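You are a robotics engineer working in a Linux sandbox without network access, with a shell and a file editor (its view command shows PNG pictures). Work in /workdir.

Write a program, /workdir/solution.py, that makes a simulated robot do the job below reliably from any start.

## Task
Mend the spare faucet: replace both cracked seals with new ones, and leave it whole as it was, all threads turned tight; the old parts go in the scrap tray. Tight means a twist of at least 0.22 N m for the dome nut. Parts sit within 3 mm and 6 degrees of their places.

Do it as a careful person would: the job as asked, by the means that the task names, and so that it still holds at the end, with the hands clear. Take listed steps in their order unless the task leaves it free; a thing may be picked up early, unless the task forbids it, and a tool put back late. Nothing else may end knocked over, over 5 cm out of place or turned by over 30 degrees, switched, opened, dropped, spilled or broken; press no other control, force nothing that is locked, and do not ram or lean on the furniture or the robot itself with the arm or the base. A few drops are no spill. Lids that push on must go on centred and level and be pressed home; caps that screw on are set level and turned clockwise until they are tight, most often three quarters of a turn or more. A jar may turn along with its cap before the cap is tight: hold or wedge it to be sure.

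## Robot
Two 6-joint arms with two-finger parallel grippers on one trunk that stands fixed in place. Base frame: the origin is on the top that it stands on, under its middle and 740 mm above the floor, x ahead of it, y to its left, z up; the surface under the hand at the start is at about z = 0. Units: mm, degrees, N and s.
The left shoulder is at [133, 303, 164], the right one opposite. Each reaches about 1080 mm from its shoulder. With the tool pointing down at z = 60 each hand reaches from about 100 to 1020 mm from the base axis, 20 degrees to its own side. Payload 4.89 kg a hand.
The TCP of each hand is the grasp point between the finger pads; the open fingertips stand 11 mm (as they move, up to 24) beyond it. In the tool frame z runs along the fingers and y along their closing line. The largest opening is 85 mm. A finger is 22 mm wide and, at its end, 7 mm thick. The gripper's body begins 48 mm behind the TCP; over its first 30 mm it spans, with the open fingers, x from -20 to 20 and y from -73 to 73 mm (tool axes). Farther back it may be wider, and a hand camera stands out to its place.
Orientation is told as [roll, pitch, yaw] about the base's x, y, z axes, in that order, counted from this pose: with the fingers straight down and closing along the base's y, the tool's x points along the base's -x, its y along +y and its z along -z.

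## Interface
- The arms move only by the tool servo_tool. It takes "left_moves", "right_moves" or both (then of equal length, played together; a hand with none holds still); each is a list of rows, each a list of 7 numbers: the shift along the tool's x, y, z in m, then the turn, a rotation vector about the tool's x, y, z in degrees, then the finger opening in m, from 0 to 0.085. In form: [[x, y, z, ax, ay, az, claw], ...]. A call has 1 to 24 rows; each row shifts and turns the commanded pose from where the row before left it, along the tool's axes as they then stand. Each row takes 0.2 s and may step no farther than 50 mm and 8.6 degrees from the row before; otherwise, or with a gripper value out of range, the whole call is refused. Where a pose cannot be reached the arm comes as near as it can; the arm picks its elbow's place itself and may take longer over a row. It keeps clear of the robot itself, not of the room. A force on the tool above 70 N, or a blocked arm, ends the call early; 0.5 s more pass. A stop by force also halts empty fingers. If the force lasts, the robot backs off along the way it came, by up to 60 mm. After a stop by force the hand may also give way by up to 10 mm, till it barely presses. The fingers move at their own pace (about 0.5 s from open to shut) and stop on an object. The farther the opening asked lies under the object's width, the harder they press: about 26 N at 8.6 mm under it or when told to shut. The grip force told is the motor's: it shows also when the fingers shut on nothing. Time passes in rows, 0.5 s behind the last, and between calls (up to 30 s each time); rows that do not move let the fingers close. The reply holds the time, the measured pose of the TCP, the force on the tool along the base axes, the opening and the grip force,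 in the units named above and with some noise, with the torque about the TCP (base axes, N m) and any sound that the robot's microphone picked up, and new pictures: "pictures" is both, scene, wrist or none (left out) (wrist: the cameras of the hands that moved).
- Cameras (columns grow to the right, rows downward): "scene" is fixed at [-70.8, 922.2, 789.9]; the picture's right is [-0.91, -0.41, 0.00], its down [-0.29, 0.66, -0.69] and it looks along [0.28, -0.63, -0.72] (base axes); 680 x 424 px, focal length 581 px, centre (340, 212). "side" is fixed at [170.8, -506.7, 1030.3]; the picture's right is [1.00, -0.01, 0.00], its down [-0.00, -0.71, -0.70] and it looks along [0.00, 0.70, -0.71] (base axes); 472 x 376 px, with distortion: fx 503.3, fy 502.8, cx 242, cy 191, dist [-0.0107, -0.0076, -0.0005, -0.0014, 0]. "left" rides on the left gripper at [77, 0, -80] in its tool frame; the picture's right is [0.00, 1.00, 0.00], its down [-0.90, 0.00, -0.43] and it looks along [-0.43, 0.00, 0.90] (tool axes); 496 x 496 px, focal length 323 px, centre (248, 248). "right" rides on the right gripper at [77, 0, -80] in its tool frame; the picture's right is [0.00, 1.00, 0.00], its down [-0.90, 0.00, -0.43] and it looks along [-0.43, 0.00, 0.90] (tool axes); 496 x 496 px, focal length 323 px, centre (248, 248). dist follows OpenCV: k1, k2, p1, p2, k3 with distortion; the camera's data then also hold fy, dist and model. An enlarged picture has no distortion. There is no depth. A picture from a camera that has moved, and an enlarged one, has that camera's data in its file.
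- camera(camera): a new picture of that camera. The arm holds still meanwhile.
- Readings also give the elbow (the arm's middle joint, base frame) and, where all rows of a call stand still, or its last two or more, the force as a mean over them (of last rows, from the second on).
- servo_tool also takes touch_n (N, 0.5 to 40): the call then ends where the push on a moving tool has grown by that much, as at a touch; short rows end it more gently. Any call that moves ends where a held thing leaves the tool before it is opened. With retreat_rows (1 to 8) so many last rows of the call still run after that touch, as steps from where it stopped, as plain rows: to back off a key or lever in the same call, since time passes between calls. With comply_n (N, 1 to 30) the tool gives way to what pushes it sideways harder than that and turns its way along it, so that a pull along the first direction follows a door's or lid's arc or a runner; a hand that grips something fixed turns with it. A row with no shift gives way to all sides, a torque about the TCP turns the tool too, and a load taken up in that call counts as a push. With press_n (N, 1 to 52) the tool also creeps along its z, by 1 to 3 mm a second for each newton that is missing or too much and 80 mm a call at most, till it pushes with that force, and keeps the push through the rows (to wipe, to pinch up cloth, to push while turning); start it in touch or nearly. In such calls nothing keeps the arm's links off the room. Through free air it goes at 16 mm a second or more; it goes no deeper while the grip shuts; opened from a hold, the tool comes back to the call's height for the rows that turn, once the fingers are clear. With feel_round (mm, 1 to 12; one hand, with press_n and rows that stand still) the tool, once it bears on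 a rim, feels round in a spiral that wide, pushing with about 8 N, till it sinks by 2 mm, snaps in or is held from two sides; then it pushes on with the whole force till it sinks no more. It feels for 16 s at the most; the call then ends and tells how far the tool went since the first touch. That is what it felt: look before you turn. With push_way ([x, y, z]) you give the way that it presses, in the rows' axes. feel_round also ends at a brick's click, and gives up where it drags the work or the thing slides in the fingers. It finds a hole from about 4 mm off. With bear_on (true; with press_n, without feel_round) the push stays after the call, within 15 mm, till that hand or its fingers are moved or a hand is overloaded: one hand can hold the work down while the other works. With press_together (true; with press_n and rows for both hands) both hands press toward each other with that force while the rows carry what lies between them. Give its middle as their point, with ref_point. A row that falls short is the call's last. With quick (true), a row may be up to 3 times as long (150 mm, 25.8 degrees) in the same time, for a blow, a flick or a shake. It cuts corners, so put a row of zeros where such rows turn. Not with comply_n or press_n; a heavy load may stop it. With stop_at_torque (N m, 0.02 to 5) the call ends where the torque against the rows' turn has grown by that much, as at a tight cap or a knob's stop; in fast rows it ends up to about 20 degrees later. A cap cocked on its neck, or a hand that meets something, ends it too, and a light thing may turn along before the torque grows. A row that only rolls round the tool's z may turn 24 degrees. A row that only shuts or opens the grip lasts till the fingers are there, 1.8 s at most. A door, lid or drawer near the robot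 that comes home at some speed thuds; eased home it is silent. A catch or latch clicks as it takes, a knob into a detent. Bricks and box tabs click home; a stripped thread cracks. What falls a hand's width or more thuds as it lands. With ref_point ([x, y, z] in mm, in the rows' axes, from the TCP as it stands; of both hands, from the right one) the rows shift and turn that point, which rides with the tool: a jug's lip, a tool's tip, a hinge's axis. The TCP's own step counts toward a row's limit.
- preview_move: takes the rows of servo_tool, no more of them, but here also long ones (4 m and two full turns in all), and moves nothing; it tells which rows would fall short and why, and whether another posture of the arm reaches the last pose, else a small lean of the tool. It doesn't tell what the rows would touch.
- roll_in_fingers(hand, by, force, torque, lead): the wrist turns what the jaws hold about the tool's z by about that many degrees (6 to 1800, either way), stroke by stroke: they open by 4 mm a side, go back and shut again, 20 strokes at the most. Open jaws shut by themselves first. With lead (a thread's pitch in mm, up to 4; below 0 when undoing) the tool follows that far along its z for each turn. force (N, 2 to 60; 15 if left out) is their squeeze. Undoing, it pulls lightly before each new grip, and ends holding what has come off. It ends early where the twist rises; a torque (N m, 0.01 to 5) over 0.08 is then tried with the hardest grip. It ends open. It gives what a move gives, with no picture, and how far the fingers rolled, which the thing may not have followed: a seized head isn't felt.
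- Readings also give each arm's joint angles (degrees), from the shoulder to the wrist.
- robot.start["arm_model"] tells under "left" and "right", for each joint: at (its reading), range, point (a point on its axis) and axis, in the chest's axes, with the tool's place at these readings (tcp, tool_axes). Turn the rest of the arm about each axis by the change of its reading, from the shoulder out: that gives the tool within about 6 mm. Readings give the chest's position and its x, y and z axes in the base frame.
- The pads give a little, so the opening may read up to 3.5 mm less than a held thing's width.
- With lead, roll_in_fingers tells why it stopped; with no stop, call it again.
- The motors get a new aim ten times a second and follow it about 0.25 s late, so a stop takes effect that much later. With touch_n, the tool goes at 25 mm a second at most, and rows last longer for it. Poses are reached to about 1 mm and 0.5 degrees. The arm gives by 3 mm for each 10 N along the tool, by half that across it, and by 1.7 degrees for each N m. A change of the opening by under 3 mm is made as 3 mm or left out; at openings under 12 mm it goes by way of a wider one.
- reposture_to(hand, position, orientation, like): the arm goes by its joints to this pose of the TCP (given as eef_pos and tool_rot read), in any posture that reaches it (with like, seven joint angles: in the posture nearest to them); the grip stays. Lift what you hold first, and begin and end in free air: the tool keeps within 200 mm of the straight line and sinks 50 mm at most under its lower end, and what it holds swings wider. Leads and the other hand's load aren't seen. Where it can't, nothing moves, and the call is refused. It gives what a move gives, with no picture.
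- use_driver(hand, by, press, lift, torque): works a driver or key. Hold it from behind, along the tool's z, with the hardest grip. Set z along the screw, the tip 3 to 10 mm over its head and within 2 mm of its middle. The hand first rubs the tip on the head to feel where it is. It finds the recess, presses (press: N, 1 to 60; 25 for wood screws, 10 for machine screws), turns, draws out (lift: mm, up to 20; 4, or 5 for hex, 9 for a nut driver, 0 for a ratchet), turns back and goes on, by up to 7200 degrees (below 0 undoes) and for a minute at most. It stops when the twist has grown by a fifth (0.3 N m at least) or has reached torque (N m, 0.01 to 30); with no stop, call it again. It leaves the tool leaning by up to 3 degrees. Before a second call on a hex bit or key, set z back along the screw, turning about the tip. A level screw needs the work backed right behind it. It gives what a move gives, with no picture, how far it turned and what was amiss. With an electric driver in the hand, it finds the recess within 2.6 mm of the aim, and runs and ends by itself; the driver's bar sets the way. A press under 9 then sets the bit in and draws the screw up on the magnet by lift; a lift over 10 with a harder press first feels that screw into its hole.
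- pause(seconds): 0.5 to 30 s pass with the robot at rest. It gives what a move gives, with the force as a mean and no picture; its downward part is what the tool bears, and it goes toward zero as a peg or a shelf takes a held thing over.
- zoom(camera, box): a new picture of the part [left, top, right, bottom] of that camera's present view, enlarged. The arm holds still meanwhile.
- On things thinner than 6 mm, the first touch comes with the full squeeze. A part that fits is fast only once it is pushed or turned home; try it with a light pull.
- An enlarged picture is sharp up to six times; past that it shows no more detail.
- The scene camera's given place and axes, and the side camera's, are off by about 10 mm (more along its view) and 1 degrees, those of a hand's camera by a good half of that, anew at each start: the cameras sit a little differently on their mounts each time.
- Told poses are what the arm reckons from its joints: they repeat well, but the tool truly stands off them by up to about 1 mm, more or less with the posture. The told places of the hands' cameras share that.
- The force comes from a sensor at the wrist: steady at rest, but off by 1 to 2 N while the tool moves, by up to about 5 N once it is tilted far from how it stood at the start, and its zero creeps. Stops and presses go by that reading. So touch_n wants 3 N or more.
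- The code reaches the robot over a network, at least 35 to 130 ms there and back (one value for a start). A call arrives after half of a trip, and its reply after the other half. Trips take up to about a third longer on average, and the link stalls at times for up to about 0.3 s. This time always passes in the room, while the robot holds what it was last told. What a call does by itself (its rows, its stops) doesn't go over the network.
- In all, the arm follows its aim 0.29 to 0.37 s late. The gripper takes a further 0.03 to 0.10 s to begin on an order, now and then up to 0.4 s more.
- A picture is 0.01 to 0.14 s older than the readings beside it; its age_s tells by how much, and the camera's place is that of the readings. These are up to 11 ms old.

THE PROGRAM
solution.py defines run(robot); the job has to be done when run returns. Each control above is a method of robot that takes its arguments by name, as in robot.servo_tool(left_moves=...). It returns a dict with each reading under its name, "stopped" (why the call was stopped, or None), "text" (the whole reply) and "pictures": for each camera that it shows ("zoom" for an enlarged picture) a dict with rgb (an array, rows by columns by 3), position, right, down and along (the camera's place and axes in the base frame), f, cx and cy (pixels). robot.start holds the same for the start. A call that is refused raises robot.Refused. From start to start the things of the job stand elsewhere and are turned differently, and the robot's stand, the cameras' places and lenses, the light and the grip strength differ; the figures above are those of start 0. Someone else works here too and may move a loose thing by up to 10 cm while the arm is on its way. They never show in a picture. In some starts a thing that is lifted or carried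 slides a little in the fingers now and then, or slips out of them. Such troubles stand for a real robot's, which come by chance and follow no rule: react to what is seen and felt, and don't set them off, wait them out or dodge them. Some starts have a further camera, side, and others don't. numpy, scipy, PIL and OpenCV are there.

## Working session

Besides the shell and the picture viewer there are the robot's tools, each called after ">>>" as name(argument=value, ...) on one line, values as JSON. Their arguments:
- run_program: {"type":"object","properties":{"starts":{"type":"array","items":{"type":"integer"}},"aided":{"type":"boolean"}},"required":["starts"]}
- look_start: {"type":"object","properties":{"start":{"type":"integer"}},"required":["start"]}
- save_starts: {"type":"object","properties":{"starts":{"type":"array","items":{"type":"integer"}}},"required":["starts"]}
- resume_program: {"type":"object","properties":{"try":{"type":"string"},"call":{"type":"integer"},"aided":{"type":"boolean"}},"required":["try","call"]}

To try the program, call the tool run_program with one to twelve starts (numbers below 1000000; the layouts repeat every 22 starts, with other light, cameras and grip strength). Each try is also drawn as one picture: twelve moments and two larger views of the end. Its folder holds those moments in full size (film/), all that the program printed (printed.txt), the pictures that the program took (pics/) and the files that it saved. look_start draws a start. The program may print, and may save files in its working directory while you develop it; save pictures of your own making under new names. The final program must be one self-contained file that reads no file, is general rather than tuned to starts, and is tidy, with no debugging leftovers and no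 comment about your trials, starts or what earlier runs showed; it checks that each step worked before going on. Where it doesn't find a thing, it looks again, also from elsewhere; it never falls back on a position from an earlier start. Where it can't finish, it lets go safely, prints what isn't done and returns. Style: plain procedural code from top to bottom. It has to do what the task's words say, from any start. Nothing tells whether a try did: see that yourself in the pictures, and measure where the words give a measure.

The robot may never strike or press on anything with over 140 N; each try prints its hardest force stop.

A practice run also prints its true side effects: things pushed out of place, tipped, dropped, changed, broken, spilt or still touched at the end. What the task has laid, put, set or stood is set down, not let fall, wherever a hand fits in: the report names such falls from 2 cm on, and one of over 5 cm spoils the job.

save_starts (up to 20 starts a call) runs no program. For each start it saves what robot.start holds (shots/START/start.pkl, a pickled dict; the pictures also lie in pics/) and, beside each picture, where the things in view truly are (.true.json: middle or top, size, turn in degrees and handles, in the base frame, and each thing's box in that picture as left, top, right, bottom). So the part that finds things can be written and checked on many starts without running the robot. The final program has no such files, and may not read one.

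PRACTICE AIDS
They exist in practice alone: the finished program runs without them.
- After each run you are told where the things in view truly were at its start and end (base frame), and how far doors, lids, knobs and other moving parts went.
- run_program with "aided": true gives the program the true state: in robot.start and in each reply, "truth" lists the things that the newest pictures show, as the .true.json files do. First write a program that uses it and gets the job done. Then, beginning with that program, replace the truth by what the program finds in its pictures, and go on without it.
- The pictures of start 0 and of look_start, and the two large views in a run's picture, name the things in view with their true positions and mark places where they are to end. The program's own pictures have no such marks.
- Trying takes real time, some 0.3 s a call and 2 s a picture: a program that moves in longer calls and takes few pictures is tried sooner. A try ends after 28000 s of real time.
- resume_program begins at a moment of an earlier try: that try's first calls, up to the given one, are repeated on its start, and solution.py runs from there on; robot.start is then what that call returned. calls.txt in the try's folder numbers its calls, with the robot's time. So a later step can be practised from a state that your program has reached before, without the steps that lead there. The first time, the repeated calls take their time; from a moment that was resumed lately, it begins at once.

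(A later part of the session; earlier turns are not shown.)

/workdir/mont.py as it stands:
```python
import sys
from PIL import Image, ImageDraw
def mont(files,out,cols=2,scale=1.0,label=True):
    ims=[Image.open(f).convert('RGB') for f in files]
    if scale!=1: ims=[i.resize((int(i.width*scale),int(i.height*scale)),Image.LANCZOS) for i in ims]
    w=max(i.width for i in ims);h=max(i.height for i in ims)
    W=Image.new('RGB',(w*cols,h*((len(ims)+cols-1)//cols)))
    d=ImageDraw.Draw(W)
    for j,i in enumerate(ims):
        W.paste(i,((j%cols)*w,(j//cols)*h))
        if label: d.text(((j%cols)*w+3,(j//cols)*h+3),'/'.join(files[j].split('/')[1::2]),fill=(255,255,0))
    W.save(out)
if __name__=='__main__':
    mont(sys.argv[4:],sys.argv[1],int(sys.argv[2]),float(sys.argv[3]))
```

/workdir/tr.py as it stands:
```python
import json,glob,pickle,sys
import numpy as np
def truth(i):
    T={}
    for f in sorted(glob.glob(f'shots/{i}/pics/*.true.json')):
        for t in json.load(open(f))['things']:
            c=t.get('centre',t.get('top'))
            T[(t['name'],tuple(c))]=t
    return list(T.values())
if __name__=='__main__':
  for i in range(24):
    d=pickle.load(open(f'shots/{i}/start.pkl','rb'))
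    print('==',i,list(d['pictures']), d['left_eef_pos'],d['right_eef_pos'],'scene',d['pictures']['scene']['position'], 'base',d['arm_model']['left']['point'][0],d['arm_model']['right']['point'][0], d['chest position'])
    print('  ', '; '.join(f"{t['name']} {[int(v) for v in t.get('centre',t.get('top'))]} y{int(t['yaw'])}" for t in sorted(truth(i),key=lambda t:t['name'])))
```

```bash
cd /workdir; python3 -c "
import pickle,os,numpy as np
from tr import truth
for i in sorted(int(d) for d in os.listdir('shots')):
    if i<22 and i not in (0,7): continue
    s=pickle.load(open(f'shots/{i}/start.pkl','rb'))
    T=truth(i); g=lambda n:[[int(v) for v in t['centre'][:2]] for t in T if t['name']==n]
    r=lambda v:[int(round(x)) for x in v]
    hc=s['pictures']['left']
    print(i,i%22,r(s['left_eef_pos']),r(s['left_joint angles']),'R',r(s['right_eef_pos']),r(s['right_joint angles'])[:4],r(s['arm_model']['left']['point'][0]),round(s['chest position'][2]),g('dome nut'),g('seal')[:1],hc['rgb'].shape[:2],round(hc['f']),'dist' in hc)
"
```

```text
0 0 [494, 532, 314] [-32, -9, 0, 103, 94, 90, -32] R [386, 41, 335] [41, 8, 0, 84] [60, 420, 0] 164 [[255, 520]] [[78, 102]] (496, 496) 323 False
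7 7 [348, 848, 392] [-71, 1, 0, 82, 83, 90, -71] R [388, 17, 384] [39, 5, 0, 79] [60, 420, 0] 164 [[255, 620]] [[336, 232]] (496, 496) 323 False
22 0 [343, 443, 334] [-33, -34, 0, 115, 81, 90, -33] R [388, 25, 367] [40, 6, 0, 81] [60, 420, 0] 164 [[255, 520]] [[78, 102]] (496, 496) 323 False
23 1 [346, 842, 313] [-71, 0, 0, 95, 95, 90, -71] R [386, 42, 409] [41, 8, 0, 72] [60, 420, 0] 164 [[255, 620]] [[445, 573]] (496, 496) 323 False
29 7 [316, 789, 335] [-73, -8, 0, 100, 91, 90, -72] R [388, 22, 357] [39, 6, 0, 83] [60, 420, 0] 164 [[255, 620]] [[336, 232]] (496, 496) 323 False
44 0 [267, 393, 323] [-32, -48, 0, 121, 73, 90, -32] R [472, 54, 389] [37, 17, 0, 64] [60, 420, 0] 164 [[255, 520]] [[78, 102]] (496, 496) 323 False
45 1 [345, 840, 349] [-71, 0, 0, 90, 90, 90, -71] R [560, 32, 311] [31, 23, 0, 67] [60, 420, 0] 164 [[255, 620]] [[445, 573]] (496, 496) 323 False
46 2 [263, 395, 356] [-34, -47, 0, 115, 68, 90, -34] R [386, 42, 342] [41, 8, 0, 82] [60, 420, 0] 164 [[255, 520]] [[391, 203]] (496, 496) 323 False
47 3 [522, 557, 412] [-33, -3, 0, 84, 80, 90, -33] R [562, 6, 325] [29, 21, 0, 68] [60, 420, 0] 164 [[255, 520]] [[342, 36]] (496, 496) 323 False
48 4 [420, 435, 362] [-24, -22, 0, 105, 84, 90, -24] R [386, 39, 316] [41, 8, 0, 86] [60, 420, 0] 164 [[255, 520]] [[106, 59]] (496, 496) 323 False
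49 5 [259, 398, 378] [-36, -46, 0, 112, 65, 90, -36] R [388, 15, 349] [39, 5, 0, 85] [60, 420, 0] 164 [[255, 520]] [[99, 157]] (496, 496) 323 False
50 6 [348, 848, 402] [-71, 1, 0, 81, 82, 90, -71] R [474, 19, 398] [34, 14, 0, 67] [60, 420, 0] 164 [[255, 620]] [[333, 39]] (496, 496) 323 False
51 7 [168, 681, 365] [141, -82, 0, 93, 11, 90, 141] R [559, 48, 309] [32, 25, 0, 65] [60, 420, 0] 164 [[255, 620]] [[336, 232]] (496, 496) 323 False
52 8 [417, 450, 338] [-27, -22, 0, 109, 87, 90, -27] R [386, 46, 367] [41, 8, 0, 78] [60, 420, 0] 164 [[255, 520]] [[247, 336]] (496, 496) 323 False
53 9 [337, 449, 333] [-35, -35, 0, 116, 81, 90, -35] R [474, 26, 397] [34, 15, 0, 66] [60, 420, 0] 164 [[255, 520]] [[307, 328]] (496, 496) 323 False
54 10 [338, 448, 343] [-34, -34, 0, 114, 80, 90, -34] R [383, 67, 306] [43, 11, 0, 84] [60, 420, 0] 164 [[255, 520]] [[86, 200]] (496, 496) 323 False
55 11 [315, 787, 380] [-73, -9, 0, 93, 84, 90, -73] R [384, 56, 319] [42, 9, 0, 84] [60, 420, 0] 164 [[255, 620]] [[345, 178]] (496, 496) 323 False
56 12 [149, 930, 407] [115, -69, 0, 38, -31, 90, 115] R [384, 58, 411] [42, 10, 0, 69] [60, 420, 0] 164 [[255, 520]] [[175, 320]] (496, 496) 323 False
57 13 [346, 842, 398] [-71, 0, 0, 82, 82, 90, -71] R [560, 32, 325] [31, 24, 0, 65] [60, 420, 0] 164 [[255, 620]] [[170, 367]] (496, 496) 323 False
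58 14 [491, 564, 338] [-36, -8, 0, 98, 91, 90, -36] R [475, 1, 397] [32, 12, 0, 69] [60, 420, 0] 164 [[255, 520]] [[212, 191]] (496, 496) 323 False
59 15 [501, 525, 381] [-31, -8, 0, 92, 84, 90, -31] R [387, 35, 357] [40, 7, 0, 81] [60, 420, 0] 164 [[255, 520]] [[347, 113]] (496, 496) 323 False
60 16 [510, 542, 354] [-32, -6, 0, 95, 89, 90, -32] R [467, 85, 337] [39, 20, 0, 68] [60, 420, 0] 164 [[255, 520]] [[323, 191]] (496, 496) 323 False
61 17 [321, 794, 320] [-72, -8, 0, 101, 94, 90, -72] R [385, 55, 399] [42, 10, 0, 72] [60, 420, 0] 164 [[255, 620]] [[140, 133]] (496, 496) 323 False
62 18 [162, 676, 308] [141, -90, 0, 102, 12, 90, 141] R [467, 84, 312] [39, 20, 0, 72] [60, 420, 0] 164 [[255, 620]] [[339, 251]] (496, 496) 323 False
211 13 [348, 847, 316] [-71, 1, 0, 94, 94, 90, -71] R [465, 94, 318] [40, 20, 0, 70] [60, 420, 0] 164 [[255, 620]] [[170, 367]] (496, 496) 323 False
312 4 [343, 445, 352] [-33, -33, 0, 112, 79, 90, -33] R [384, 58, 364] [42, 10, 0, 77] [60, 420, 0] 164 [[255, 520]] [[106, 59]] (496, 496) 323 False
413 17 [346, 842, 317] [-71, 0, 0, 94, 94, 90, -71] R [385, 49, 394] [42, 9, 0, 73] [60, 420, 0] 164 [[255, 620]] [[140, 133]] (496, 496) 323 False
514 8 [412, 449, 380] [-27, -22, 0, 103, 81, 90, -27] R [383, 62, 403] [43, 11, 0, 70] [60, 420, 0] 164 [[255, 520]] [[247, 336]] (496, 496) 323 False
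615 21 [529, 576, 337] [-34, -2, 0, 94, 91, 90, -34] R [387, 38, 325] [41, 7, 0, 85] [60, 420, 0] 164 [[255, 520]] [[97, 91]] (496, 496) 323 False
716 12 [474, 543, 410] [-35, -10, 0, 90, 80, 90, -35] R [387, 36, 354] [40, 7, 0, 82] [60, 420, 0] 164 [[255, 520]] [[175, 320]] (496, 496) 323 False
817 3 [522, 539, 392] [-31, -4, 0, 88, 83, 90, -31] R [381, 74, 413] [44, 12, 0, 67] [60, 420, 0] 164 [[255, 520]] [[342, 36]] (496, 496) 323 False
918 16 [470, 505, 339] [-30, -13, 0, 102, 90, 90, -30] R [384, 50, 387] [42, 9, 0, 74] [60, 420, 0] 164 [[255, 520]] [[323, 191]] (496, 496) 323 False
1001 11 [346, 842, 344] [-71, 0, 0, 90, 90, 90, -71] R [387, 27, 371] [40, 6, 0, 80] [60, 420, 0] 164 [[255, 620]] [[345, 178]] (496, 496) 323 False
1019 7 [346, 841, 385] [-71, 0, 0, 84, 84, 90, -71] R [560, 24, 324] [30, 23, 0, 66] [60, 420, 0] 164 [[255, 620]] [[336, 232]] (496, 496) 323 False
1120 20 [409, 483, 407] [-32, -21, 0, 98, 77, 90, -32] R [388, 26, 366] [40, 6, 0, 81] [60, 420, 0] 164 [[255, 520]] [[365, 87]] (496, 496) 323 False
2002 0 [327, 455, 310] [-37, -37, 0, 120, 83, 90, -37] R [559, 48, 308] [32, 25, 0, 65] [60, 420, 0] 164 [[255, 520]] [[78, 102]] (496, 496) 323 False
3003 11 [346, 842, 401] [-71, 1, 0, 82, 82, 90, -71] R [386, 38, 344] [41, 7, 0, 82] [60, 420, 0] 164 [[255, 620]] [[345, 178]] (496, 496) 323 False
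4004 0 [461, 561, 382] [-38, -12, 0, 95, 84, 90, -38] R [387, 36, 316] [40, 7, 0, 87] [60, 420, 0] 164 [[255, 520]] [[78, 102]] (496, 496) 323 False
5005 11 [347, 845, 316] [-71, 1, 0, 94, 94, 90, -71] R [466, 90, 341] [40, 20, 0, 67] [60, 420, 0] 164 [[255, 620]] [[345, 178]] (496, 496) 323 False
6006 0 [490, 517, 408] [-30, -9, 0, 89, 80, 90, -30] R [387, 38, 307] [41, 8, 0, 88] [60, 420, 0] 164 [[255, 520]] [[78, 102]] (496, 496) 323 False
70007 3 [342, 445, 326] [-33, -34, 0, 116, 82, 90, -33] R [385, 50, 375] [42, 9, 0, 76] [60, 420, 0] 164 [[255, 520]] [[342, 36]] (496, 496) 323 False
80008 16 [333, 450, 348] [-36, -35, 0, 114, 79, 90, -36] R [382, 70, 412] [43, 12, 0, 68] [60, 420, 0] 164 [[255, 520]] [[323, 191]] (496, 496) 323 False
90009 7 [345, 842, 373] [-71, 0, 0, 86, 86, 90, -71] R [475, 21, 404] [34, 14, 0, 66] [60, 420, 0] 164 [[255, 620]] [[336, 232]] (496, 496) 323 False
100010 20 [441, 543, 413] [-38, -14, 0, 93, 78, 90, -38] R [388, 16, 339] [39, 5, 0, 86] [60, 420, 0] 164 [[255, 520]] [[365, 87]] (496, 496) 323 False
```

```bash
mkdir -p /workdir/src; cd /workdir; cat > src/core.py <<'EOF'
"""Replace both seals of the spare faucet with the left arm. Lengths in mm, angles in degrees."""
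from types import SimpleNamespace

import cv2
import numpy as np
from scipy.optimize import least_squares, minimize
from scipy.spatial.distance import cdist
from scipy.spatial.transform import Rotation

X, Y, Z = np.eye(3)

# The arm: link lengths, sideways offset of the wrist, and the hand camera in the tool frame.
UPPER_ARM, FOREARM, WRIST_LINK, WRIST_OFFSET, TOOL_LENGTH = 425.0, 393.0, 100.0, 134.0, 242.0
JOINT_LOW = np.array([-165, -88, 8, -60, 15, -168])
JOINT_HIGH = np.array([165, 105, 161, 265, 165, 168])
CAMERA_PLACE = np.array([77.0, 0.0, -80.0])
CAMERA_AXES = np.array([[0, 1, 0], [-0.9026, 0, -0.4305], [-0.4305, 0, 0.9026]]).T

S = SimpleNamespace()


class Trouble(Exception):
    """A step cannot be finished."""


# ---------------------------------------------------------------- geometry

def turn(axis, angle):
    return Rotation.from_rotvec(np.asarray(axis, float) * angle, degrees=True).as_matrix()


def heading(angle):
    return np.array([np.cos(np.radians(angle)), np.sin(np.radians(angle)), 0.0])


def bearing(vector):
    return np.degrees(np.arctan2(vector[1], vector[0]))


def wrap(angle):
    return (angle + 180) % 360 - 180


def at_height(point, z):
    return np.array([point[0], point[1], z], float)


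def flat_distance(a, b):
    return np.hypot(a[0] - b[0], a[1] - b[1])


def downward(yaw, lean=0.0):
    """Tool axes, fingers down. A lean turns about the closing line and takes the wrist toward yaw."""
    return turn(Z, yaw) @ turn(Y, lean) @ np.diag([-1.0, 1.0, -1.0])


def fingertip(opening):
    """How far the fingertips stand beyond the TCP."""
    return np.interp(opening, [20, 36, 46, 60, 85], [23.3, 22.3, 21.0, 18.2, 10.0])


def swung(pose, centre, angle, rise=0.0):
    """The pose turned about the upright line through centre."""
    spin = turn(Z, angle)
    return centre + spin @ (pose[0] - centre) + rise * Z, spin @ pose[1]


def shifted(pose, shift):
    return pose[0] + shift, pose[1]


def line(start, end, step=35.0, twist=8.0):
    """Poses along the straight way from start to end, one for each row."""
    spin = Rotation.from_matrix(start[1].T @ end[1]).as_rotvec(degrees=True)
    count = int(max(1, np.ceil(np.linalg.norm(end[0] - start[0]) / step), np.ceil(np.linalg.norm(spin) / twist)))
    return [(start[0] + (end[0] - start[0]) * k / count, start[1] @ turn(spin, k / count))
            for k in range(1, count + 1)]


def balls(start, end, radius, spacing=None):
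    """A rod as a row of balls (x, y, z, radius)."""
    count = int(np.linalg.norm(np.subtract(end, start)) / (spacing or radius)) + 2
    return np.column_stack([np.linspace(start, end, count), np.full(count, float(radius))])


def placed(shape, origin, axes):
    return np.column_stack([origin + shape[:, :3] @ axes.T, shape[:, 3]])


def gap(these, those):
    return (cdist(these[:, :3], those[:, :3]) - these[:, 3:] - those[:, 3]).min()


# ---------------------------------------------------------------- model of the left arm

def arm_points(joints):
    """The arm's sideways axis, its elbow, two wrist points and the tool's pose at these joint angles."""
    ahead, side = heading(-joints[0]), heading(-joints[0] - 90)
    upper, fore, link = np.radians([joints[1], joints[1] + joints[2], joints[1] + joints[2] - joints[3] + 90])
    elbow = S.shoulder + UPPER_ARM * (np.sin(upper) * ahead + np.cos(upper) * Z)
    first = elbow + FOREARM * (np.sin(fore) * ahead + np.cos(fore) * Z)
    axis = np.sin(link) * ahead + np.cos(link) * Z
    wrist = first + WRIST_OFFSET * side + WRIST_LINK * axis
    along = turn(axis, joints[4] - 90) @ np.cross(axis, side)
    across = turn(along, -joints[5]) @ -axis
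    axes = np.column_stack([across, np.cross(along, across), along])
    return side, elbow, first, wrist, (wrist + TOOL_LENGTH * along, axes)


def joints_for(pose):
    """Joint angles for a tool pose with the elbow up, or None where it is out of reach."""
    along = pose[1][:, 2]
    wrist = pose[0] - TOOL_LENGTH * along - S.shoulder
    radius = np.hypot(wrist[0], wrist[1])
    if radius < WRIST_OFFSET + 25:
        return None
    swing = bearing(wrist) + np.degrees(np.arcsin(WRIST_OFFSET / radius))
    ahead, side = heading(swing), heading(swing - 90)
    axis = np.cross(side, along)
    axis /= np.linalg.norm(axis)
    first = wrist - WRIST_LINK * axis
    out, up = first @ ahead, first[2]
    cosine = (out ** 2 + up ** 2 - UPPER_ARM ** 2 - FOREARM ** 2) / (2 * UPPER_ARM * FOREARM)
    if abs(cosine) > 1:
        return None
    bend = np.arccos(cosine)
    upper = np.arctan2(out, up) - np.arctan2(FOREARM * np.sin(bend), UPPER_ARM + FOREARM * cosine)
    link = np.arctan2(axis @ ahead, axis[2])
    across = pose[1][:, 0]
    roll = np.arctan2(np.cross(axis, across) @ along, -axis @ across)
    joints = np.degrees([-np.radians(swing), upper, bend, upper + bend - link + np.pi / 2,
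                         np.arccos(along @ side), roll])
    return joints if np.all(joints > JOINT_LOW) and np.all(joints < JOINT_HIGH) else None


def hand_shape(opening):
    """The hand as balls in the tool frame: the fingers, and the rest with the camera."""
    half, tip = opening / 2, fingertip(opening)
    finger = [(-6, half + 4, tip - 5, 5), (6, half + 4, tip - 5, 5), (0, half + 6, tip - 20, 10),
              (0, half + 12, tip - 42, 15)]
    knuckle = [(0, half / 2 + 28, -45, 20), (0, half / 2 + 30, -68, 20)]
    body = [(0, 0, -85, 38), (0, 0, -120, 42), (0, 0, -160, 42), (82, 0, -92, 30), (48, 0, -125, 22)]
    mirror = np.array([1, -1, 1, 1])
    return np.vstack([finger, finger * mirror]), np.vstack([knuckle, knuckle * mirror, body])


def arm_shape(joints):
    """The arm as balls: column, shoulder and upper arm; and forearm and wrist."""
    side, elbow, first, wrist, _ = arm_points(joints)
    near = np.vstack([balls(at_height(S.shoulder, 20), S.shoulder + 10 * Z, 66),
                      balls(S.shoulder + 60 * side, S.shoulder + 160 * side, 64, 35),
                      balls(S.shoulder + 138 * side, elbow + 138 * side, 56, 45)])
    far = np.vstack([balls(elbow, first, 48, 60), balls(first, first + WRIST_OFFSET * side, 48, 70), [[*wrist, 50]]])
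    return near, far, np.array([[*(S.shoulder + reach * side), 82] for reach in (95, 138)])


def clearance(pose, opening, ignore=(), load=None):
    """Least distance of the arm and its load from the room and from itself at this pose."""
    joints = joints_for(pose)
    if joints is None:
        return -100.0
    near, far, shoulder = arm_shape(joints)
    fingers, hand = (placed(shape, *pose) for shape in hand_shape(opening))
    moving = np.vstack([fingers, hand] + ([] if load is None else [placed(load, *pose)]))
    least = min(gap(moving, near), (hand[:, 2] - hand[:, 3]).min())
    for name, shape in S.room.items():
        least = min(least, gap(np.vstack([near, far, shoulder, hand]), shape))
        if name not in ignore:
            least = min(least, gap(moving, shape))
    return least
EOF
cat > t_kin.py <<'EOF'
import pickle,os,time
exec(open('src/core.py').read())
S.shoulder=np.array([60,420,164.1]); S.room={}
for i in sorted(int(d) for d in os.listdir('shots'))[::4]+[51,56,62]:
    s=pickle.load(open(f'shots/{i}/start.pkl','rb'))
    q=np.delete(s['left_joint angles'],2)
    p,R=arm_points(q)[-1]
    Rm=Rotation.from_euler('xyz',s['left_tool_rot'],degrees=True).as_matrix()@np.diag([-1,1,-1.])
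    j=joints_for((np.array(s['left_eef_pos']),Rm))
    print(i,np.round(p-s['left_eef_pos'],1),np.round(Rotation.from_matrix(R.T@Rm).as_rotvec(degrees=True),2),None if j is None else np.round(j-q,1))
rng=np.random.default_rng(0)
e=[]
for k in range(200):
    pose=(np.array([rng.uniform(200,450),rng.uniform(0,700),rng.uniform(20,300)]),turn(heading(rng.uniform(0,360)),rng.uniform(0,40))@downward(rng.uniform(-180,180)))
    j=joints_for(pose)
    if j is not None:
        p,R=arm_points(j)[-1]; e.append(np.abs(p-pose[0]).max()+np.abs(R-pose[1]).max())
print(len(e),max(e))
t=time.time()
for k in range(200): clearance(pose,50)
print((time.time()-t)/200)
EOF
python3 t_kin.py; grep -h "^ *\(move\|rel\).* q " runs/01[34]*/printed.txt | tail -3
```

```text
0 [ 0.4  0.3 -0.1] [ 0.03 -0.04  0.1 ] [-0.  -0.1  0.1 -0.  -0.  -0.1]
4 [1.  0.2 0.4] [-0.  -0.  -0.1] [-0.1 -0.2  0.1 -0.   0.   0. ]
8 [0.1 1.4 0.1] [0. 0. 0.] [ 0.1 -0.1  0.1  0.   0.   0.1]
12 [0.6 0.4 0.6] [ 0.06  0.08 -0.  ] [-0.  -0.1  0.1 -0.1  0.  -0. ]
16 [1.2 0.4 0.7] [-0.02  0.14 -0.  ] [ 0.  -0.1  0.2 -0.   0.1  0. ]
20 [ 0.6  0.7 -0.1] [-0.06 -0.08 -0.  ] [ 0.  -0.2  0.1  0.   0.   0. ]
29 [0.1 1.  0.3] [0. 0. 0.] [ 0.  -0.1  0.1  0.   0.   0. ]
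47 [0.6 0.5 0.2] [ 0.05  0.02 -0.  ] [-0.  -0.1  0.1 -0.  -0.  -0. ]
51 [-0.7 -0.2  1.4] [ 0.06 -0.02 -0.  ] [-2.366e+02  4.870e+01  1.760e+01  6.640e+01 -1.000e-01 -2.366e+02]
55 [0.1 1.  0.5] [0. 0. 0.] [ 0.  -0.1  0.2  0.   0.   0. ]
59 [0.7 0.7 0.3] [ 0.1  0.  -0. ] [-0.  -0.1  0.1 -0.  -0.1 -0. ]
211 [-0.3  1.4  0.2] [0.03 0.01 0.  ] [ 0.1 -0.1  0.1 -0.  -0.   0.1]
615 [ 0.3  0.5 -0. ] [0.  0.  0.1] [ 0.  -0.1  0.1 -0.   0.  -0.1]
1001 [0.1 0.7 0.1] [ 0.  0. -0.] [ 0.  -0.1  0.1  0.   0.   0. ]
3003 [-0.1  1.4 -0.4] [-0.03 -0.04  0.  ] [ 0.  -0.2  0.1 -0.  -0.   0. ]
70007 [0.6 0.8 0.4] [0.  0.1 0. ] [ 0.1 -0.1  0.1 -0.1  0.1  0.1]
51 [-0.7 -0.2  1.4] [ 0.06 -0.02 -0.  ] [-2.366e+02  4.870e+01  1.760e+01  6.640e+01 -1.000e-01 -2.366e+02]
56 [-0.5  0.5  1.2] [ 0.06 -0.01  0.1 ] [-2.099e+02  7.100e+01  4.130e+01  1.122e+02 -2.000e-01 -2.100e+02]
62 [-0.2  0.1  1.1] [-0.02 -0.06 -0.  ] [-2.383e+02  5.350e+01  1.790e+01  7.160e+01  1.000e-01 -2.383e+02]
183 3.490541189421492e-13
0.00028739094734191894
rel t 130.6 p [277.2, 577.4, 149.9] r [0.0, -2.0, -62.9] F [0.1, 0.1, -2.7] T [0.04, -0.01, -0.01] w 20.9 33.2 q [-67.5, -34.2, 0.0, 142.2, 106.7, 88.4, -130.5] STOP None
rel t 131.7 p [277.1, 577.1, 160.2] r [0.1, -2.0, -62.9] F [0.0, 0.3, -2.7] T [0.0, -0.01, -0.02] w 20.9 32.5 q [-67.5, -34.9, 0.0, 140.9, 104.7, 88.4, -130.5] STOP None
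rel t 132.8 p [276.6, 577.7, 170.4] r [0.0, -2.0, -62.9] F [0.1, 0.2, -3.0] T [0.03, 0.01, 0.0] w 20.9 32.9 q [-67.7, -35.5, 0.0, 139.6, 102.8, 88.4, -130.7] STOP None
```

```bash
cd /workdir; cat > src/exp1.py <<'EOF'
import pickle,re
def tool_pose():
    return np.array(S.now['left_eef_pos']), Rotation.from_euler('xyz',S.now['left_tool_rot'],degrees=True).as_matrix()@np.diag([-1,1,-1.])
def rows_for(poses,opening):
    p0,R0=tool_pose(); rows=[]
    for p,R in poses:
        rows.append([*map(float,R0.T@(p-p0)/1000),*map(float,Rotation.from_matrix(R0.T@R).as_rotvec(degrees=True)),opening/1000]); p0,R0=p,R
    return rows
def jpath(a,b,n):
    qa,qb=joints_for(a),joints_for(b)
    return [arm_points(qa+(qb-qa)*k/n)[-1] for k in range(1,n)]+[b]
def run(robot):
    S.now=robot.start; S.shoulder=np.array([60,420,164.1]); S.room={}
    S.now=robot.servo_tool(right_moves=[[0,-.05,0,0,0,0,.085]]*8)
    goal=(np.array([330,330,400.]),turn(X,10)@downward(40,15))
    S.now=robot.servo_tool(left_moves=rows_for(jpath(tool_pose(),goal,24),46))
    print(S.now['left_joint angles'],joints_for(tool_pose()))
    rng=np.random.default_rng(1); out=[]
    while len(out)<220:
        r=rng.uniform(110,250); az=rng.uniform(-70,20); lean=rng.choice([0,0,15,25,35]); side=rng.choice([0,1])
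        yaw=az+rng.uniform(-60,60) if lean else rng.uniform(-180,180)
        R=downward(yaw+180*side,lean*(1-2*side))
        low=(at_height(S.shoulder+r*heading(az),24),R); high=shifted(low,380*Z)
        if joints_for(low) is None or joints_for(high) is None or clearance(high,46)<20: continue
        t=robot.preview_move(left_moves=rows_for(jpath(tool_pose(),high,8)+[low],46))['text']
        out.append((r,az,lean,side,yaw,low,t))
    pickle.dump(out,open('oracle.pkl','wb'))
    print(out[0][-1]); print(out[1][-1])
EOF
cat src/core.py src/exp1.py > solution.py
```

```text
(no output)
```

>>> run_program(starts=[7], aided=true)

```text
start 7: the program ran to its end; ended at 26 s after 222 calls; force stops 0; side effects: none; picture: runs/030_start7/film.png
truly, at the start (base frame, mm): seal middle [336.0, 232.0, 5.0], turned -139.0 degrees; swivel spout middle [226.0, 555.0, 89.0], turned -114.0 degrees; seal middle [325.0, 151.0, 5.0], turned 162.0 degrees; dome nut middle [255.0, 620.0, 115.0], turned -90.0 degrees; cracked seal middle [255.0, 620.0, 97.0], turned -90.0 degrees; fix scrap top [255.0, 396.0, 4.0], turned 82.0 degrees; vent cap middle [315.0, -75.0, 8.0], turned -90.0 degrees; seedling pot middle [313.0, -155.0, 24.0], turned -90.0 degrees; seedling pot middle [240.0, -115.0, 24.0], turned -90.0 degrees; spares block middle [250.0, 145.0, 10.0], turned -90.0 degrees; seedling pot middle [240.0, -195.0, 24.0], turned -90.0 degrees; leaflet middle [524.0, 312.0, 133.0], turned -103.0 degrees; seedling pot middle [313.0, -235.0, 24.0], turned -90.0 degrees
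truly, at the end (base frame, mm): seal middle [336.0, 232.0, 5.0], turned -139.0 degrees; swivel spout middle [226.0, 555.0, 89.0], turned -114.0 degrees; seal middle [325.0, 151.0, 5.0], turned 162.0 degrees; dome nut middle [255.0, 620.0, 115.0], turned -90.0 degrees; cracked seal middle [255.0, 620.0, 97.0], turned -90.0 degrees; fix scrap top [255.0, 396.0, 4.0], turned 82.0 degrees; leaflet middle [524.0, 312.0, 133.0], turned -103.0 degrees; leaflet middle [630.0, -400.0, 133.0], turned -90.0 degrees; propagator trough middle [270.0, -440.0, 30.0], turned -90.0 degrees; seedling pot middle [313.0, -235.0, 24.0], turned -90.0 degrees; seedling pot middle [240.0, -275.0, 24.0], turned -90.0 degrees; scrap tray middle [255.0, 396.0, 11.0], turned 82.0 degrees; pot deck middle [435.0, -225.0, 13.0], turned -90.0 degrees; seedling pot middle [240.0, -195.0, 24.0], turned -90.0 degrees; seedling pot middle [313.0, -155.0, 24.0], turned -90.0 degrees; violet cutting middle [241.0, -600.0, 48.0], turned -90.0 degrees
[-7.8, -24.1, 0.0, 98.6, 63.3, 91.9, 33.5] [ -7.86301354 -24.25290215  98.74044438  63.27355772  91.89628295
  33.4563449 ]
every row is in reach
left hand would fall short: row 9 (row 9: the arm would meet the robot's body; short by 67.0 mm and 0.0 degrees; another posture of the arm reaches the last pose)
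```

```bash
cd /workdir; cat > t_or.py <<'EOF'
import pickle,re
exec(open('src/core.py').read())
S.shoulder=np.array([60,420,164.1]); S.room={}
def selfc(pose):
    j=joints_for(pose)
    if j is None: return -100,''
    near,far,sh=arm_shape(j); f,h=(placed(s,*pose) for s in hand_shape(46)); m=np.vstack([f,h])
    D=cdist(m[:,:3],near[:,:3])-m[:,3:]-near[:,3]; a,b=np.unravel_index(D.argmin(),D.shape)
    return D.min(),(int(a),int(b))
ok=[];bad=[]
for r,az,lean,side,yaw,low,t in pickle.load(open('runs/030_start7/oracle.pkl','rb')):
    m=re.search(r'row (\d+): ([^;]*); short by ([\d.]+)',t)
    if m:
        if m[1]!='9': print('row',t[:120]); continue
        z=float(m[3]); c=selfc(shifted(low,z*Z)); bad.append((round(c[0]),c[1],int(lean),int(side),int(r),int(z),m[2][:30]))
    else:
        c=min((selfc(shifted(low,z*Z)) for z in range(0,380,10)),key=lambda c:c[0]); ok.append((round(c[0]),c[1],int(lean),int(side),int(r)))
print(len(ok),len(bad))
print('bad, model clearance at stop:',[b[0] for b in sorted(bad)])
for b in sorted(bad)[-14:]: print(b)
print('ok, model clearance:',[b[0] for b in sorted(ok)][:50])
for b in sorted(ok)[:10]: print(b)
EOF
python3 t_or.py
```

```text
149 71
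bad, model clearance at stop: [-13, 1, 2, 3, 3, 4, 5, 9, 10, 10, 12, 13, 13, 16, 18, 18, 19, 20, 20, 20, 20, 21, 21, 21, 21, 22, 22, 22, 22, 22, 23, 23, 23, 23, 24, 24, 24, 24, 24, 25, 25, 26, 26, 27, 29, 30, 30, 32, 35, 46, 50, 50, 57, 59, 60, 63, 75, 76, 81, 82, 88, 88, 90, 90, 93, 94, 95, 97, 98, 98, 105]
(76, (8, 1), 25, 1, 177, 3, "the arm would meet the robot's")
(81, (11, 6), 0, 1, 237, 18, "the arm would meet the robot's")
(82, (11, 7), 0, 0, 237, 18, "the arm would meet the robot's")
(88, (9, 7), 0, 0, 242, 14, "the arm would meet the robot's")
(88, (11, 6), 0, 0, 242, 12, "the arm would meet the robot's")
(90, (9, 6), 0, 0, 243, 10, "the arm would meet the robot's")
(90, (13, 6), 0, 1, 237, 18, "the arm would meet the robot's")
(93, (9, 6), 0, 1, 244, 10, "the arm would meet the robot's")
(94, (13, 6), 0, 1, 240, 15, "the arm would meet the robot's")
(95, (11, 7), 0, 0, 246, 9, "the arm would meet the robot's")
(97, (13, 6), 0, 1, 243, 12, "the arm would meet the robot's")
(98, (9, 6), 0, 0, 249, 5, "the arm would meet the robot's")
(98, (11, 6), 0, 1, 246, 9, "the arm would meet the robot's")
(105, (13, 6), 0, 0, 249, 5, "the arm would meet the robot's")
ok, model clearance: [-4, 4, 6, 7, 8, 9, 9, 14, 17, 18, 18, 22, 23, 23, 25, 26, 26, 26, 28, 29, 30, 31, 31, 31, 31, 32, 33, 33, 33, 35, 36, 37, 37, 38, 41, 43, 43, 43, 44, 46, 47, 48, 49, 49, 50, 52, 52, 53, 53, 54]
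(-4, (15, 4), 25, 0, 149)
(4, (15, 4), 25, 0, 155)
(6, (15, 4), 35, 0, 133)
(7, (15, 7), 15, 0, 215)
(8, (15, 4), 35, 0, 132)
(9, (15, 6), 15, 0, 208)
(9, (15, 6), 25, 0, 194)
(14, (15, 7), 15, 0, 219)
(17, (15, 6), 15, 0, 205)
(18, (15, 6), 15, 0, 205)
```

```bash
cd /workdir; cat > t_or.py <<'EOF'
import pickle,re
exec(open('src/core.py').read())
S.shoulder=np.array([60,420,164.1]); S.room={}
def selfc(pose):
    j=joints_for(pose)
    if j is None: return -100,'',0,0
    near,far,sh=arm_shape(j); f,h=(placed(s,*pose) for s in hand_shape(46)); m=np.vstack([f,h])
    D=cdist(m[:,:3],near[:,:3])-m[:,3:]-near[:,3]; a,b=np.unravel_index(D.argmin(),D.shape)
    return D.min(),(int(a),int(b)),gap(far[-4:],near),j[2]
ok=[];bad=[]
for r,az,lean,side,yaw,low,t in pickle.load(open('runs/030_start7/oracle.pkl','rb')):
    m=re.search(r'row (\d+): ([^;]*); short by ([\d.]+)',t)
    if m:
        z=float(m[3]); c=selfc(shifted(low,z*Z)); bad.append((round(c[2]),round(c[0]),c[1],int(c[3]),int(lean),int(r),int(z)))
    else:
        cs=[selfc(shifted(low,z*Z)) for z in range(0,380,10)]
        ok.append((round(min(c[2] for c in cs)),round(min(c[0] for c in cs)),int(lean)))
print('bad (wristgap, handgap, pair, elbow, lean, r, z)'); print(sorted(bad))
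print('ok',sorted(ok)[:40])
EOF
python3 t_or.py
```

```text
bad (wristgap, handgap, pair, elbow, lean, r, z)
[(31, 1, (15, 4), 158, 15, 167, 10), (31, 25, (15, 7), 158, 0, 236, 18), (31, 59, (15, 3), 158, 15, 188, 15), (31, 63, (9, 6), 158, 15, 175, 10), (32, 12, (15, 4), 158, 15, 174, 5), (32, 35, (15, 7), 158, 0, 241, 14), (32, 46, (15, 5), 158, 0, 239, 15), (32, 50, (0, 0), 158, 25, 138, 3), (32, 50, (9, 6), 158, 15, 162, 16), (32, 60, (13, 6), 158, 15, 169, 10), (32, 75, (8, 1), 158, 25, 180, 10), (32, 76, (8, 1), 158, 25, 177, 3), (32, 81, (11, 6), 158, 0, 237, 18), (32, 82, (11, 7), 158, 0, 237, 18), (32, 88, (11, 6), 158, 0, 242, 12), (32, 90, (9, 6), 158, 0, 243, 10), (32, 90, (13, 6), 158, 0, 237, 18), (32, 93, (9, 6), 158, 0, 244, 10), (32, 97, (13, 6), 158, 0, 243, 12), (33, 5, (15, 4), 158, 15, 167, 14), (33, 13, (15, 4), 158, 15, 169, 14), (33, 16, (15, 4), 158, 15, 170, 14), (33, 57, (15, 5), 158, 0, 245, 9), (33, 88, (9, 7), 158, 0, 242, 14), (33, 94, (13, 6), 158, 0, 240, 15), (33, 95, (11, 7), 158, 0, 246, 9), (33, 98, (9, 6), 158, 0, 249, 5), (33, 98, (11, 6), 158, 0, 246, 9), (33, 105, (13, 6), 158, 0, 249, 5), (61, -13, (15, 4), 154, 15, 160, 49), (75, 3, (15, 7), 152, 15, 211, 42), (76, 30, (8, 4), 152, 35, 130, 73), (77, 30, (15, 3), 152, 35, 130, 64), (78, 4, (15, 6), 152, 15, 204, 43), (87, 32, (0, 1), 150, 35, 128, 65), (88, 29, (15, 3), 150, 35, 131, 64), (93, 27, (15, 3), 149, 35, 128, 67), (103, 3, (15, 7), 148, 15, 196, 82), (115, 2, (15, 7), 146, 15, 179, 108), (136, 23, (5, 5), 142, 35, 128, 110), (136, 26, (5, 5), 142, 25, 140, 125), (146, 9, (5, 4), 140, 35, 117, 137), (172, 26, (0, 6), 135, 25, 151, 168), (177, 10, (0, 5), 134, 35, 121, 175), (180, 22, (5, 5), 133, 25, 137, 187), (181, 10, (5, 5), 133, 25, 116, 199), (181, 13, (5, 5), 133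, 35, 124, 180), (182, 22, (0, 5), 133, 35, 139, 172), (182, 25, (5, 6), 133, 35, 151, 166), (183, 18, (0, 5), 133, 35, 133, 177), (184, 24, (0, 6), 132, 35, 148, 171), (185, 22, (0, 6), 132, 25, 137, 194), (187, 22, (5, 6), 132, 25, 137, 197), (189, 24, (0, 6), 131, 25, 146, 197), (191, 18, (0, 5), 131, 25, 123, 209), (192, 24, (5, 7), 131, 25, 153, 202), (195, 21, (0, 6), 130, 25, 130, 212), (195, 22, (1, 6), 130, 35, 170, 193), (196, 20, (5, 7), 130, 35, 160, 197), (197, 20, (5, 6), 130, 25, 124, 217), (198, 20, (0, 6), 129, 35, 133, 203), (200, 19, (5, 6), 129, 35, 121, 212), (201, 20, (5, 7), 129, 35, 153, 208), (202, 21, (0, 6), 128, 25, 126, 226), (202, 21, (5, 6), 128, 35, 136, 212), (205, 23, (5, 6), 128, 35, 139, 218), (207, 21, (1, 6), 127, 35, 118, 227), (207, 23, (5, 7), 127, 35, 142, 224), (208, 24, (5, 6), 127, 35, 130, 226), (212, 23, (1, 6), 126, 35, 111, 239), (215, 24, (5, 9), 125, 35, 111, 246)]
ok [(32, 50, 15), (33, 37, 25), (34, 58, 15), (36, 25, 25), (37, 52, 35), (37, 58, 15), (38, 66, 15), (40, 38, 25), (40, 55, 35), (45, 66, 15), (45, 83, 25), (46, 54, 35), (47, -4, 25), (47, 7, 15), (47, 98, 15), (50, 28, 25), (50, 93, 15), (51, 9, 15), (51, 75, 15), (52, 4, 25), (52, 104, 15), (53, 14, 15), (53, 64, 25), (54, 43, 35), (55, 17, 15), (56, 18, 15), (56, 26, 35), (56, 66, 25), (56, 75, 35), (57, 94, 25), (58, 18, 15), (59, 26, 25), (59, 54, 35), (59, 69, 15), (59, 86, 15), (59, 89, 15), (60, 26, 15), (61, 33, 35), (62, 31, 15), (63, 91, 15)]
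```

```bash
cd /workdir; ls runs/027_start7/pics | head -8; cat runs/027_start7/pics/*_left.json | head -c 700; echo; python3 - <<'EOF'
import re
s=open('src/core.py').read()
s=s.replace("JOINT_HIGH = np.array([165, 105, 161, 265, 165, 168])","JOINT_HIGH = np.array([165, 105, 156.5, 265, 165, 168])")
s=s.replace("least = min(gap(moving, near), (hand","least = min(gap(moving, near) - 24, (hand")
open('src/core.py','w').write(s)
EOF
python3 mont.py pics/m.png 3 0.9 shots/12/pics/000_left.png shots/4/pics/000_left.png shots/51/pics/000_left.png shots/10/pics/000_side.png shots/21/pics/000_side.png shots/16/pics/000_scene.png
```

```text
231_left.json
231_left.png
239_left.json
239_left.png
241_left.json
241_left.png
243_left.json
243_left.png
{"position": [178.4, 620.7, 206.0], "right": [0.0068, 1.0, 0.0029], "down": [0.9026, -0.0074, 0.4304], "along": [0.4304, -0.0003, -0.9026], "f": 322.8, "cx": 248.0, "cy": 248.0, "age_s": 0.035}{"position": [179.2, 619.5, 206.7], "right": [-0.0018, 1.0, 0.0033], "down": [0.9027, 0.0001, 0.4303], "along": [0.4303, 0.0037, -0.9026], "f": 322.8, "cx": 248.0, "cy": 248.0, "age_s": 0.028}{"position": [178.8, 619.5, 203.2], "right": [-0.0018, 1.0, 0.0031], "down": [0.9026, 0.0003, 0.4306], "along": [0.4306, 0.0036, -0.9025], "f": 322.8, "cx": 248.0, "cy": 248.0, "age_s": 0.016}{"position": [179.2, 619.7, 200.1], "right": [-0.0014, 1.0, 0.0036], "down": [0.9024, -0.0003, 0.4308], "along": [0.4308, 0
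```

View /workdir/pics/m.png

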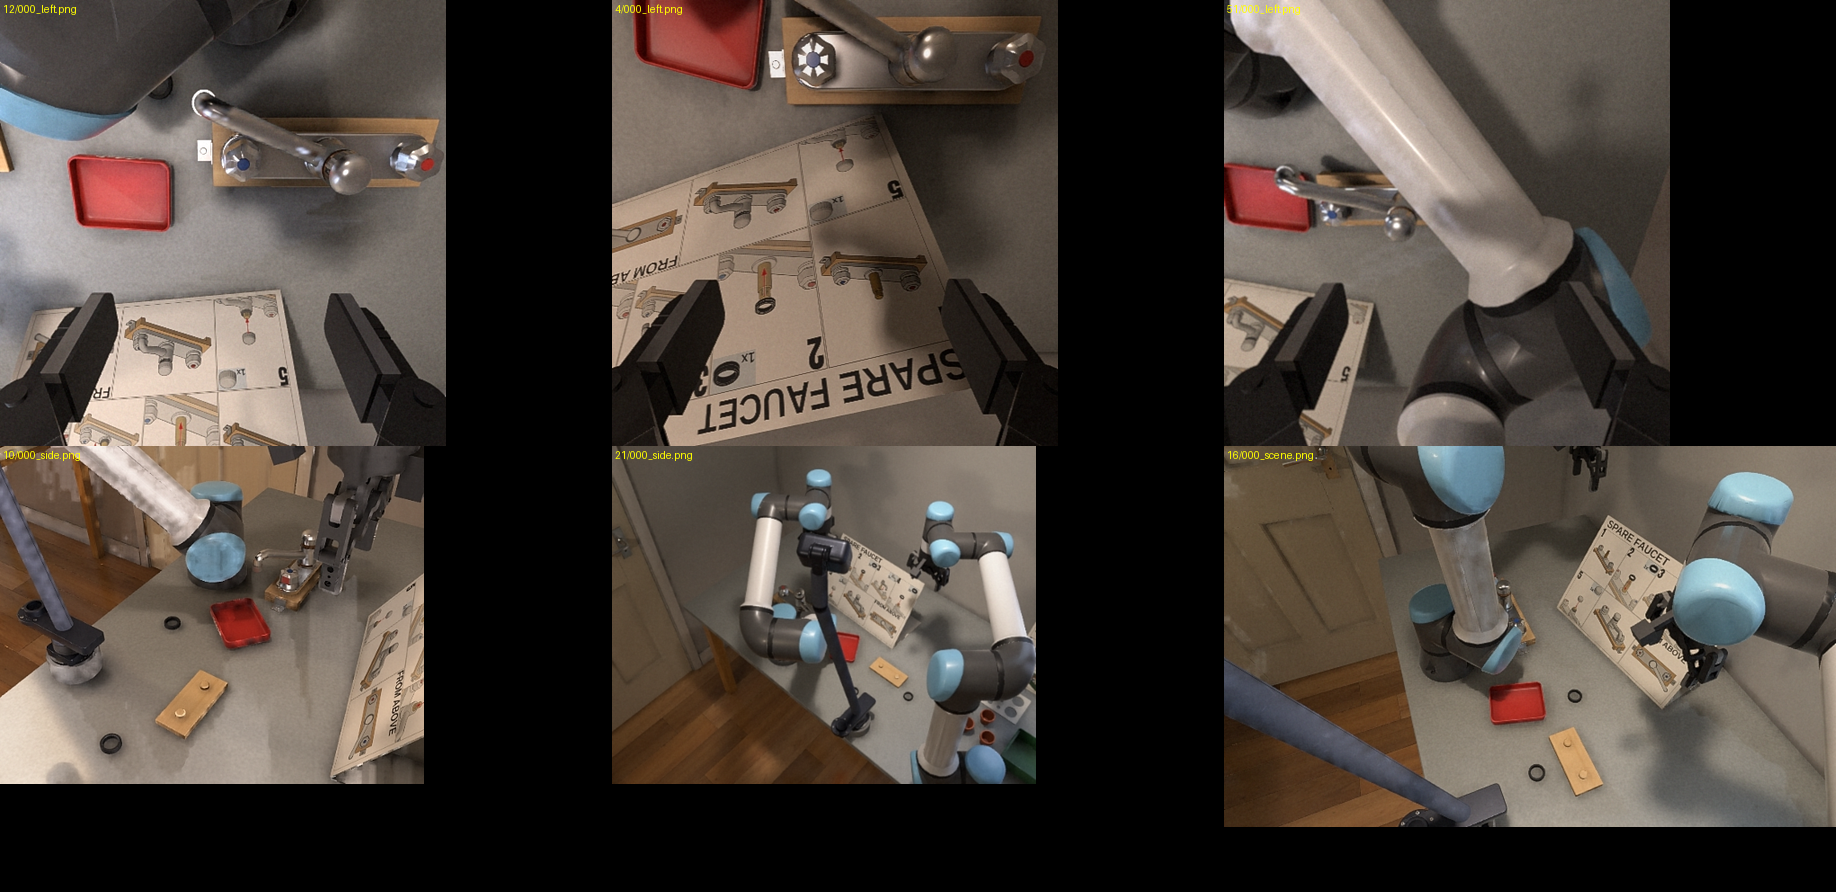

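```bash
cd /workdir; grep -ho "STOP .*" runs/0*/printed.txt | sed 's/[0-9.]\+/N/g' | sort | uniq -c | sort -rn | cut -c1-260 | head -12; grep -h "^     \[" runs/0*/printed.txt | sed 's/[0-9.]\+/N/g' | sort | uniq -c | sort -rn | cut -c1-260 | head -20
```

```text
    202 STOP None
      9 STOP stopped in row N (left hand): the force on the tool changed by as much as was asked; the commanded pose now lies on the row's line, as far along as the tool got
      2 STOP stopped in row N (left hand): the held thing left the tool; the commanded pose is now the measured one
      1 STOP stopped in row N (left hand): the arm was blocked (upper arm on something outside); the commanded pose is now the measured one
      1 STOP it turns too hard, or the strokes slip, at about N N m
      1 STOP it has come off its thread and is still held
     16      ["left joints allow a turn about the tool's z of: [N, -N]"]
     11      ['fingers rolled: -N', 'strokes: N']
      6      ["left joints allow a turn about the tool's z of: [N, -N]", "stopped in row N (left hand): the force on the tool changed by as much as was asked; the commanded pose now lies on the row's line, as far along as the tool got"]
      3      ["left hand out of reach, approached as far as the arm can: row N (row N: the arm would meet the robot's body; short by N mm and N degrees)"]
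      1      ['the left upper arm leant on something, up to N N', 'hardest press of base, trunk or arm so far: N N', 'stops so far: N']
      1      ['left hand out of reach, approached as far as the arm can: row N (row N: joint N at its end (N is at the shoulder); short by N mm and N degrees)', "left joints allow a turn about the tool's z of: [N, -N]"]
      1      ['fingers rolled: -N', 'strokes: N', 'stopped: it turns too hard, or the strokes slip, at about N N m']
      1      ['fingers rolled: -N', 'strokes: N', 'stopped: it has come off its thread and is still held']
```

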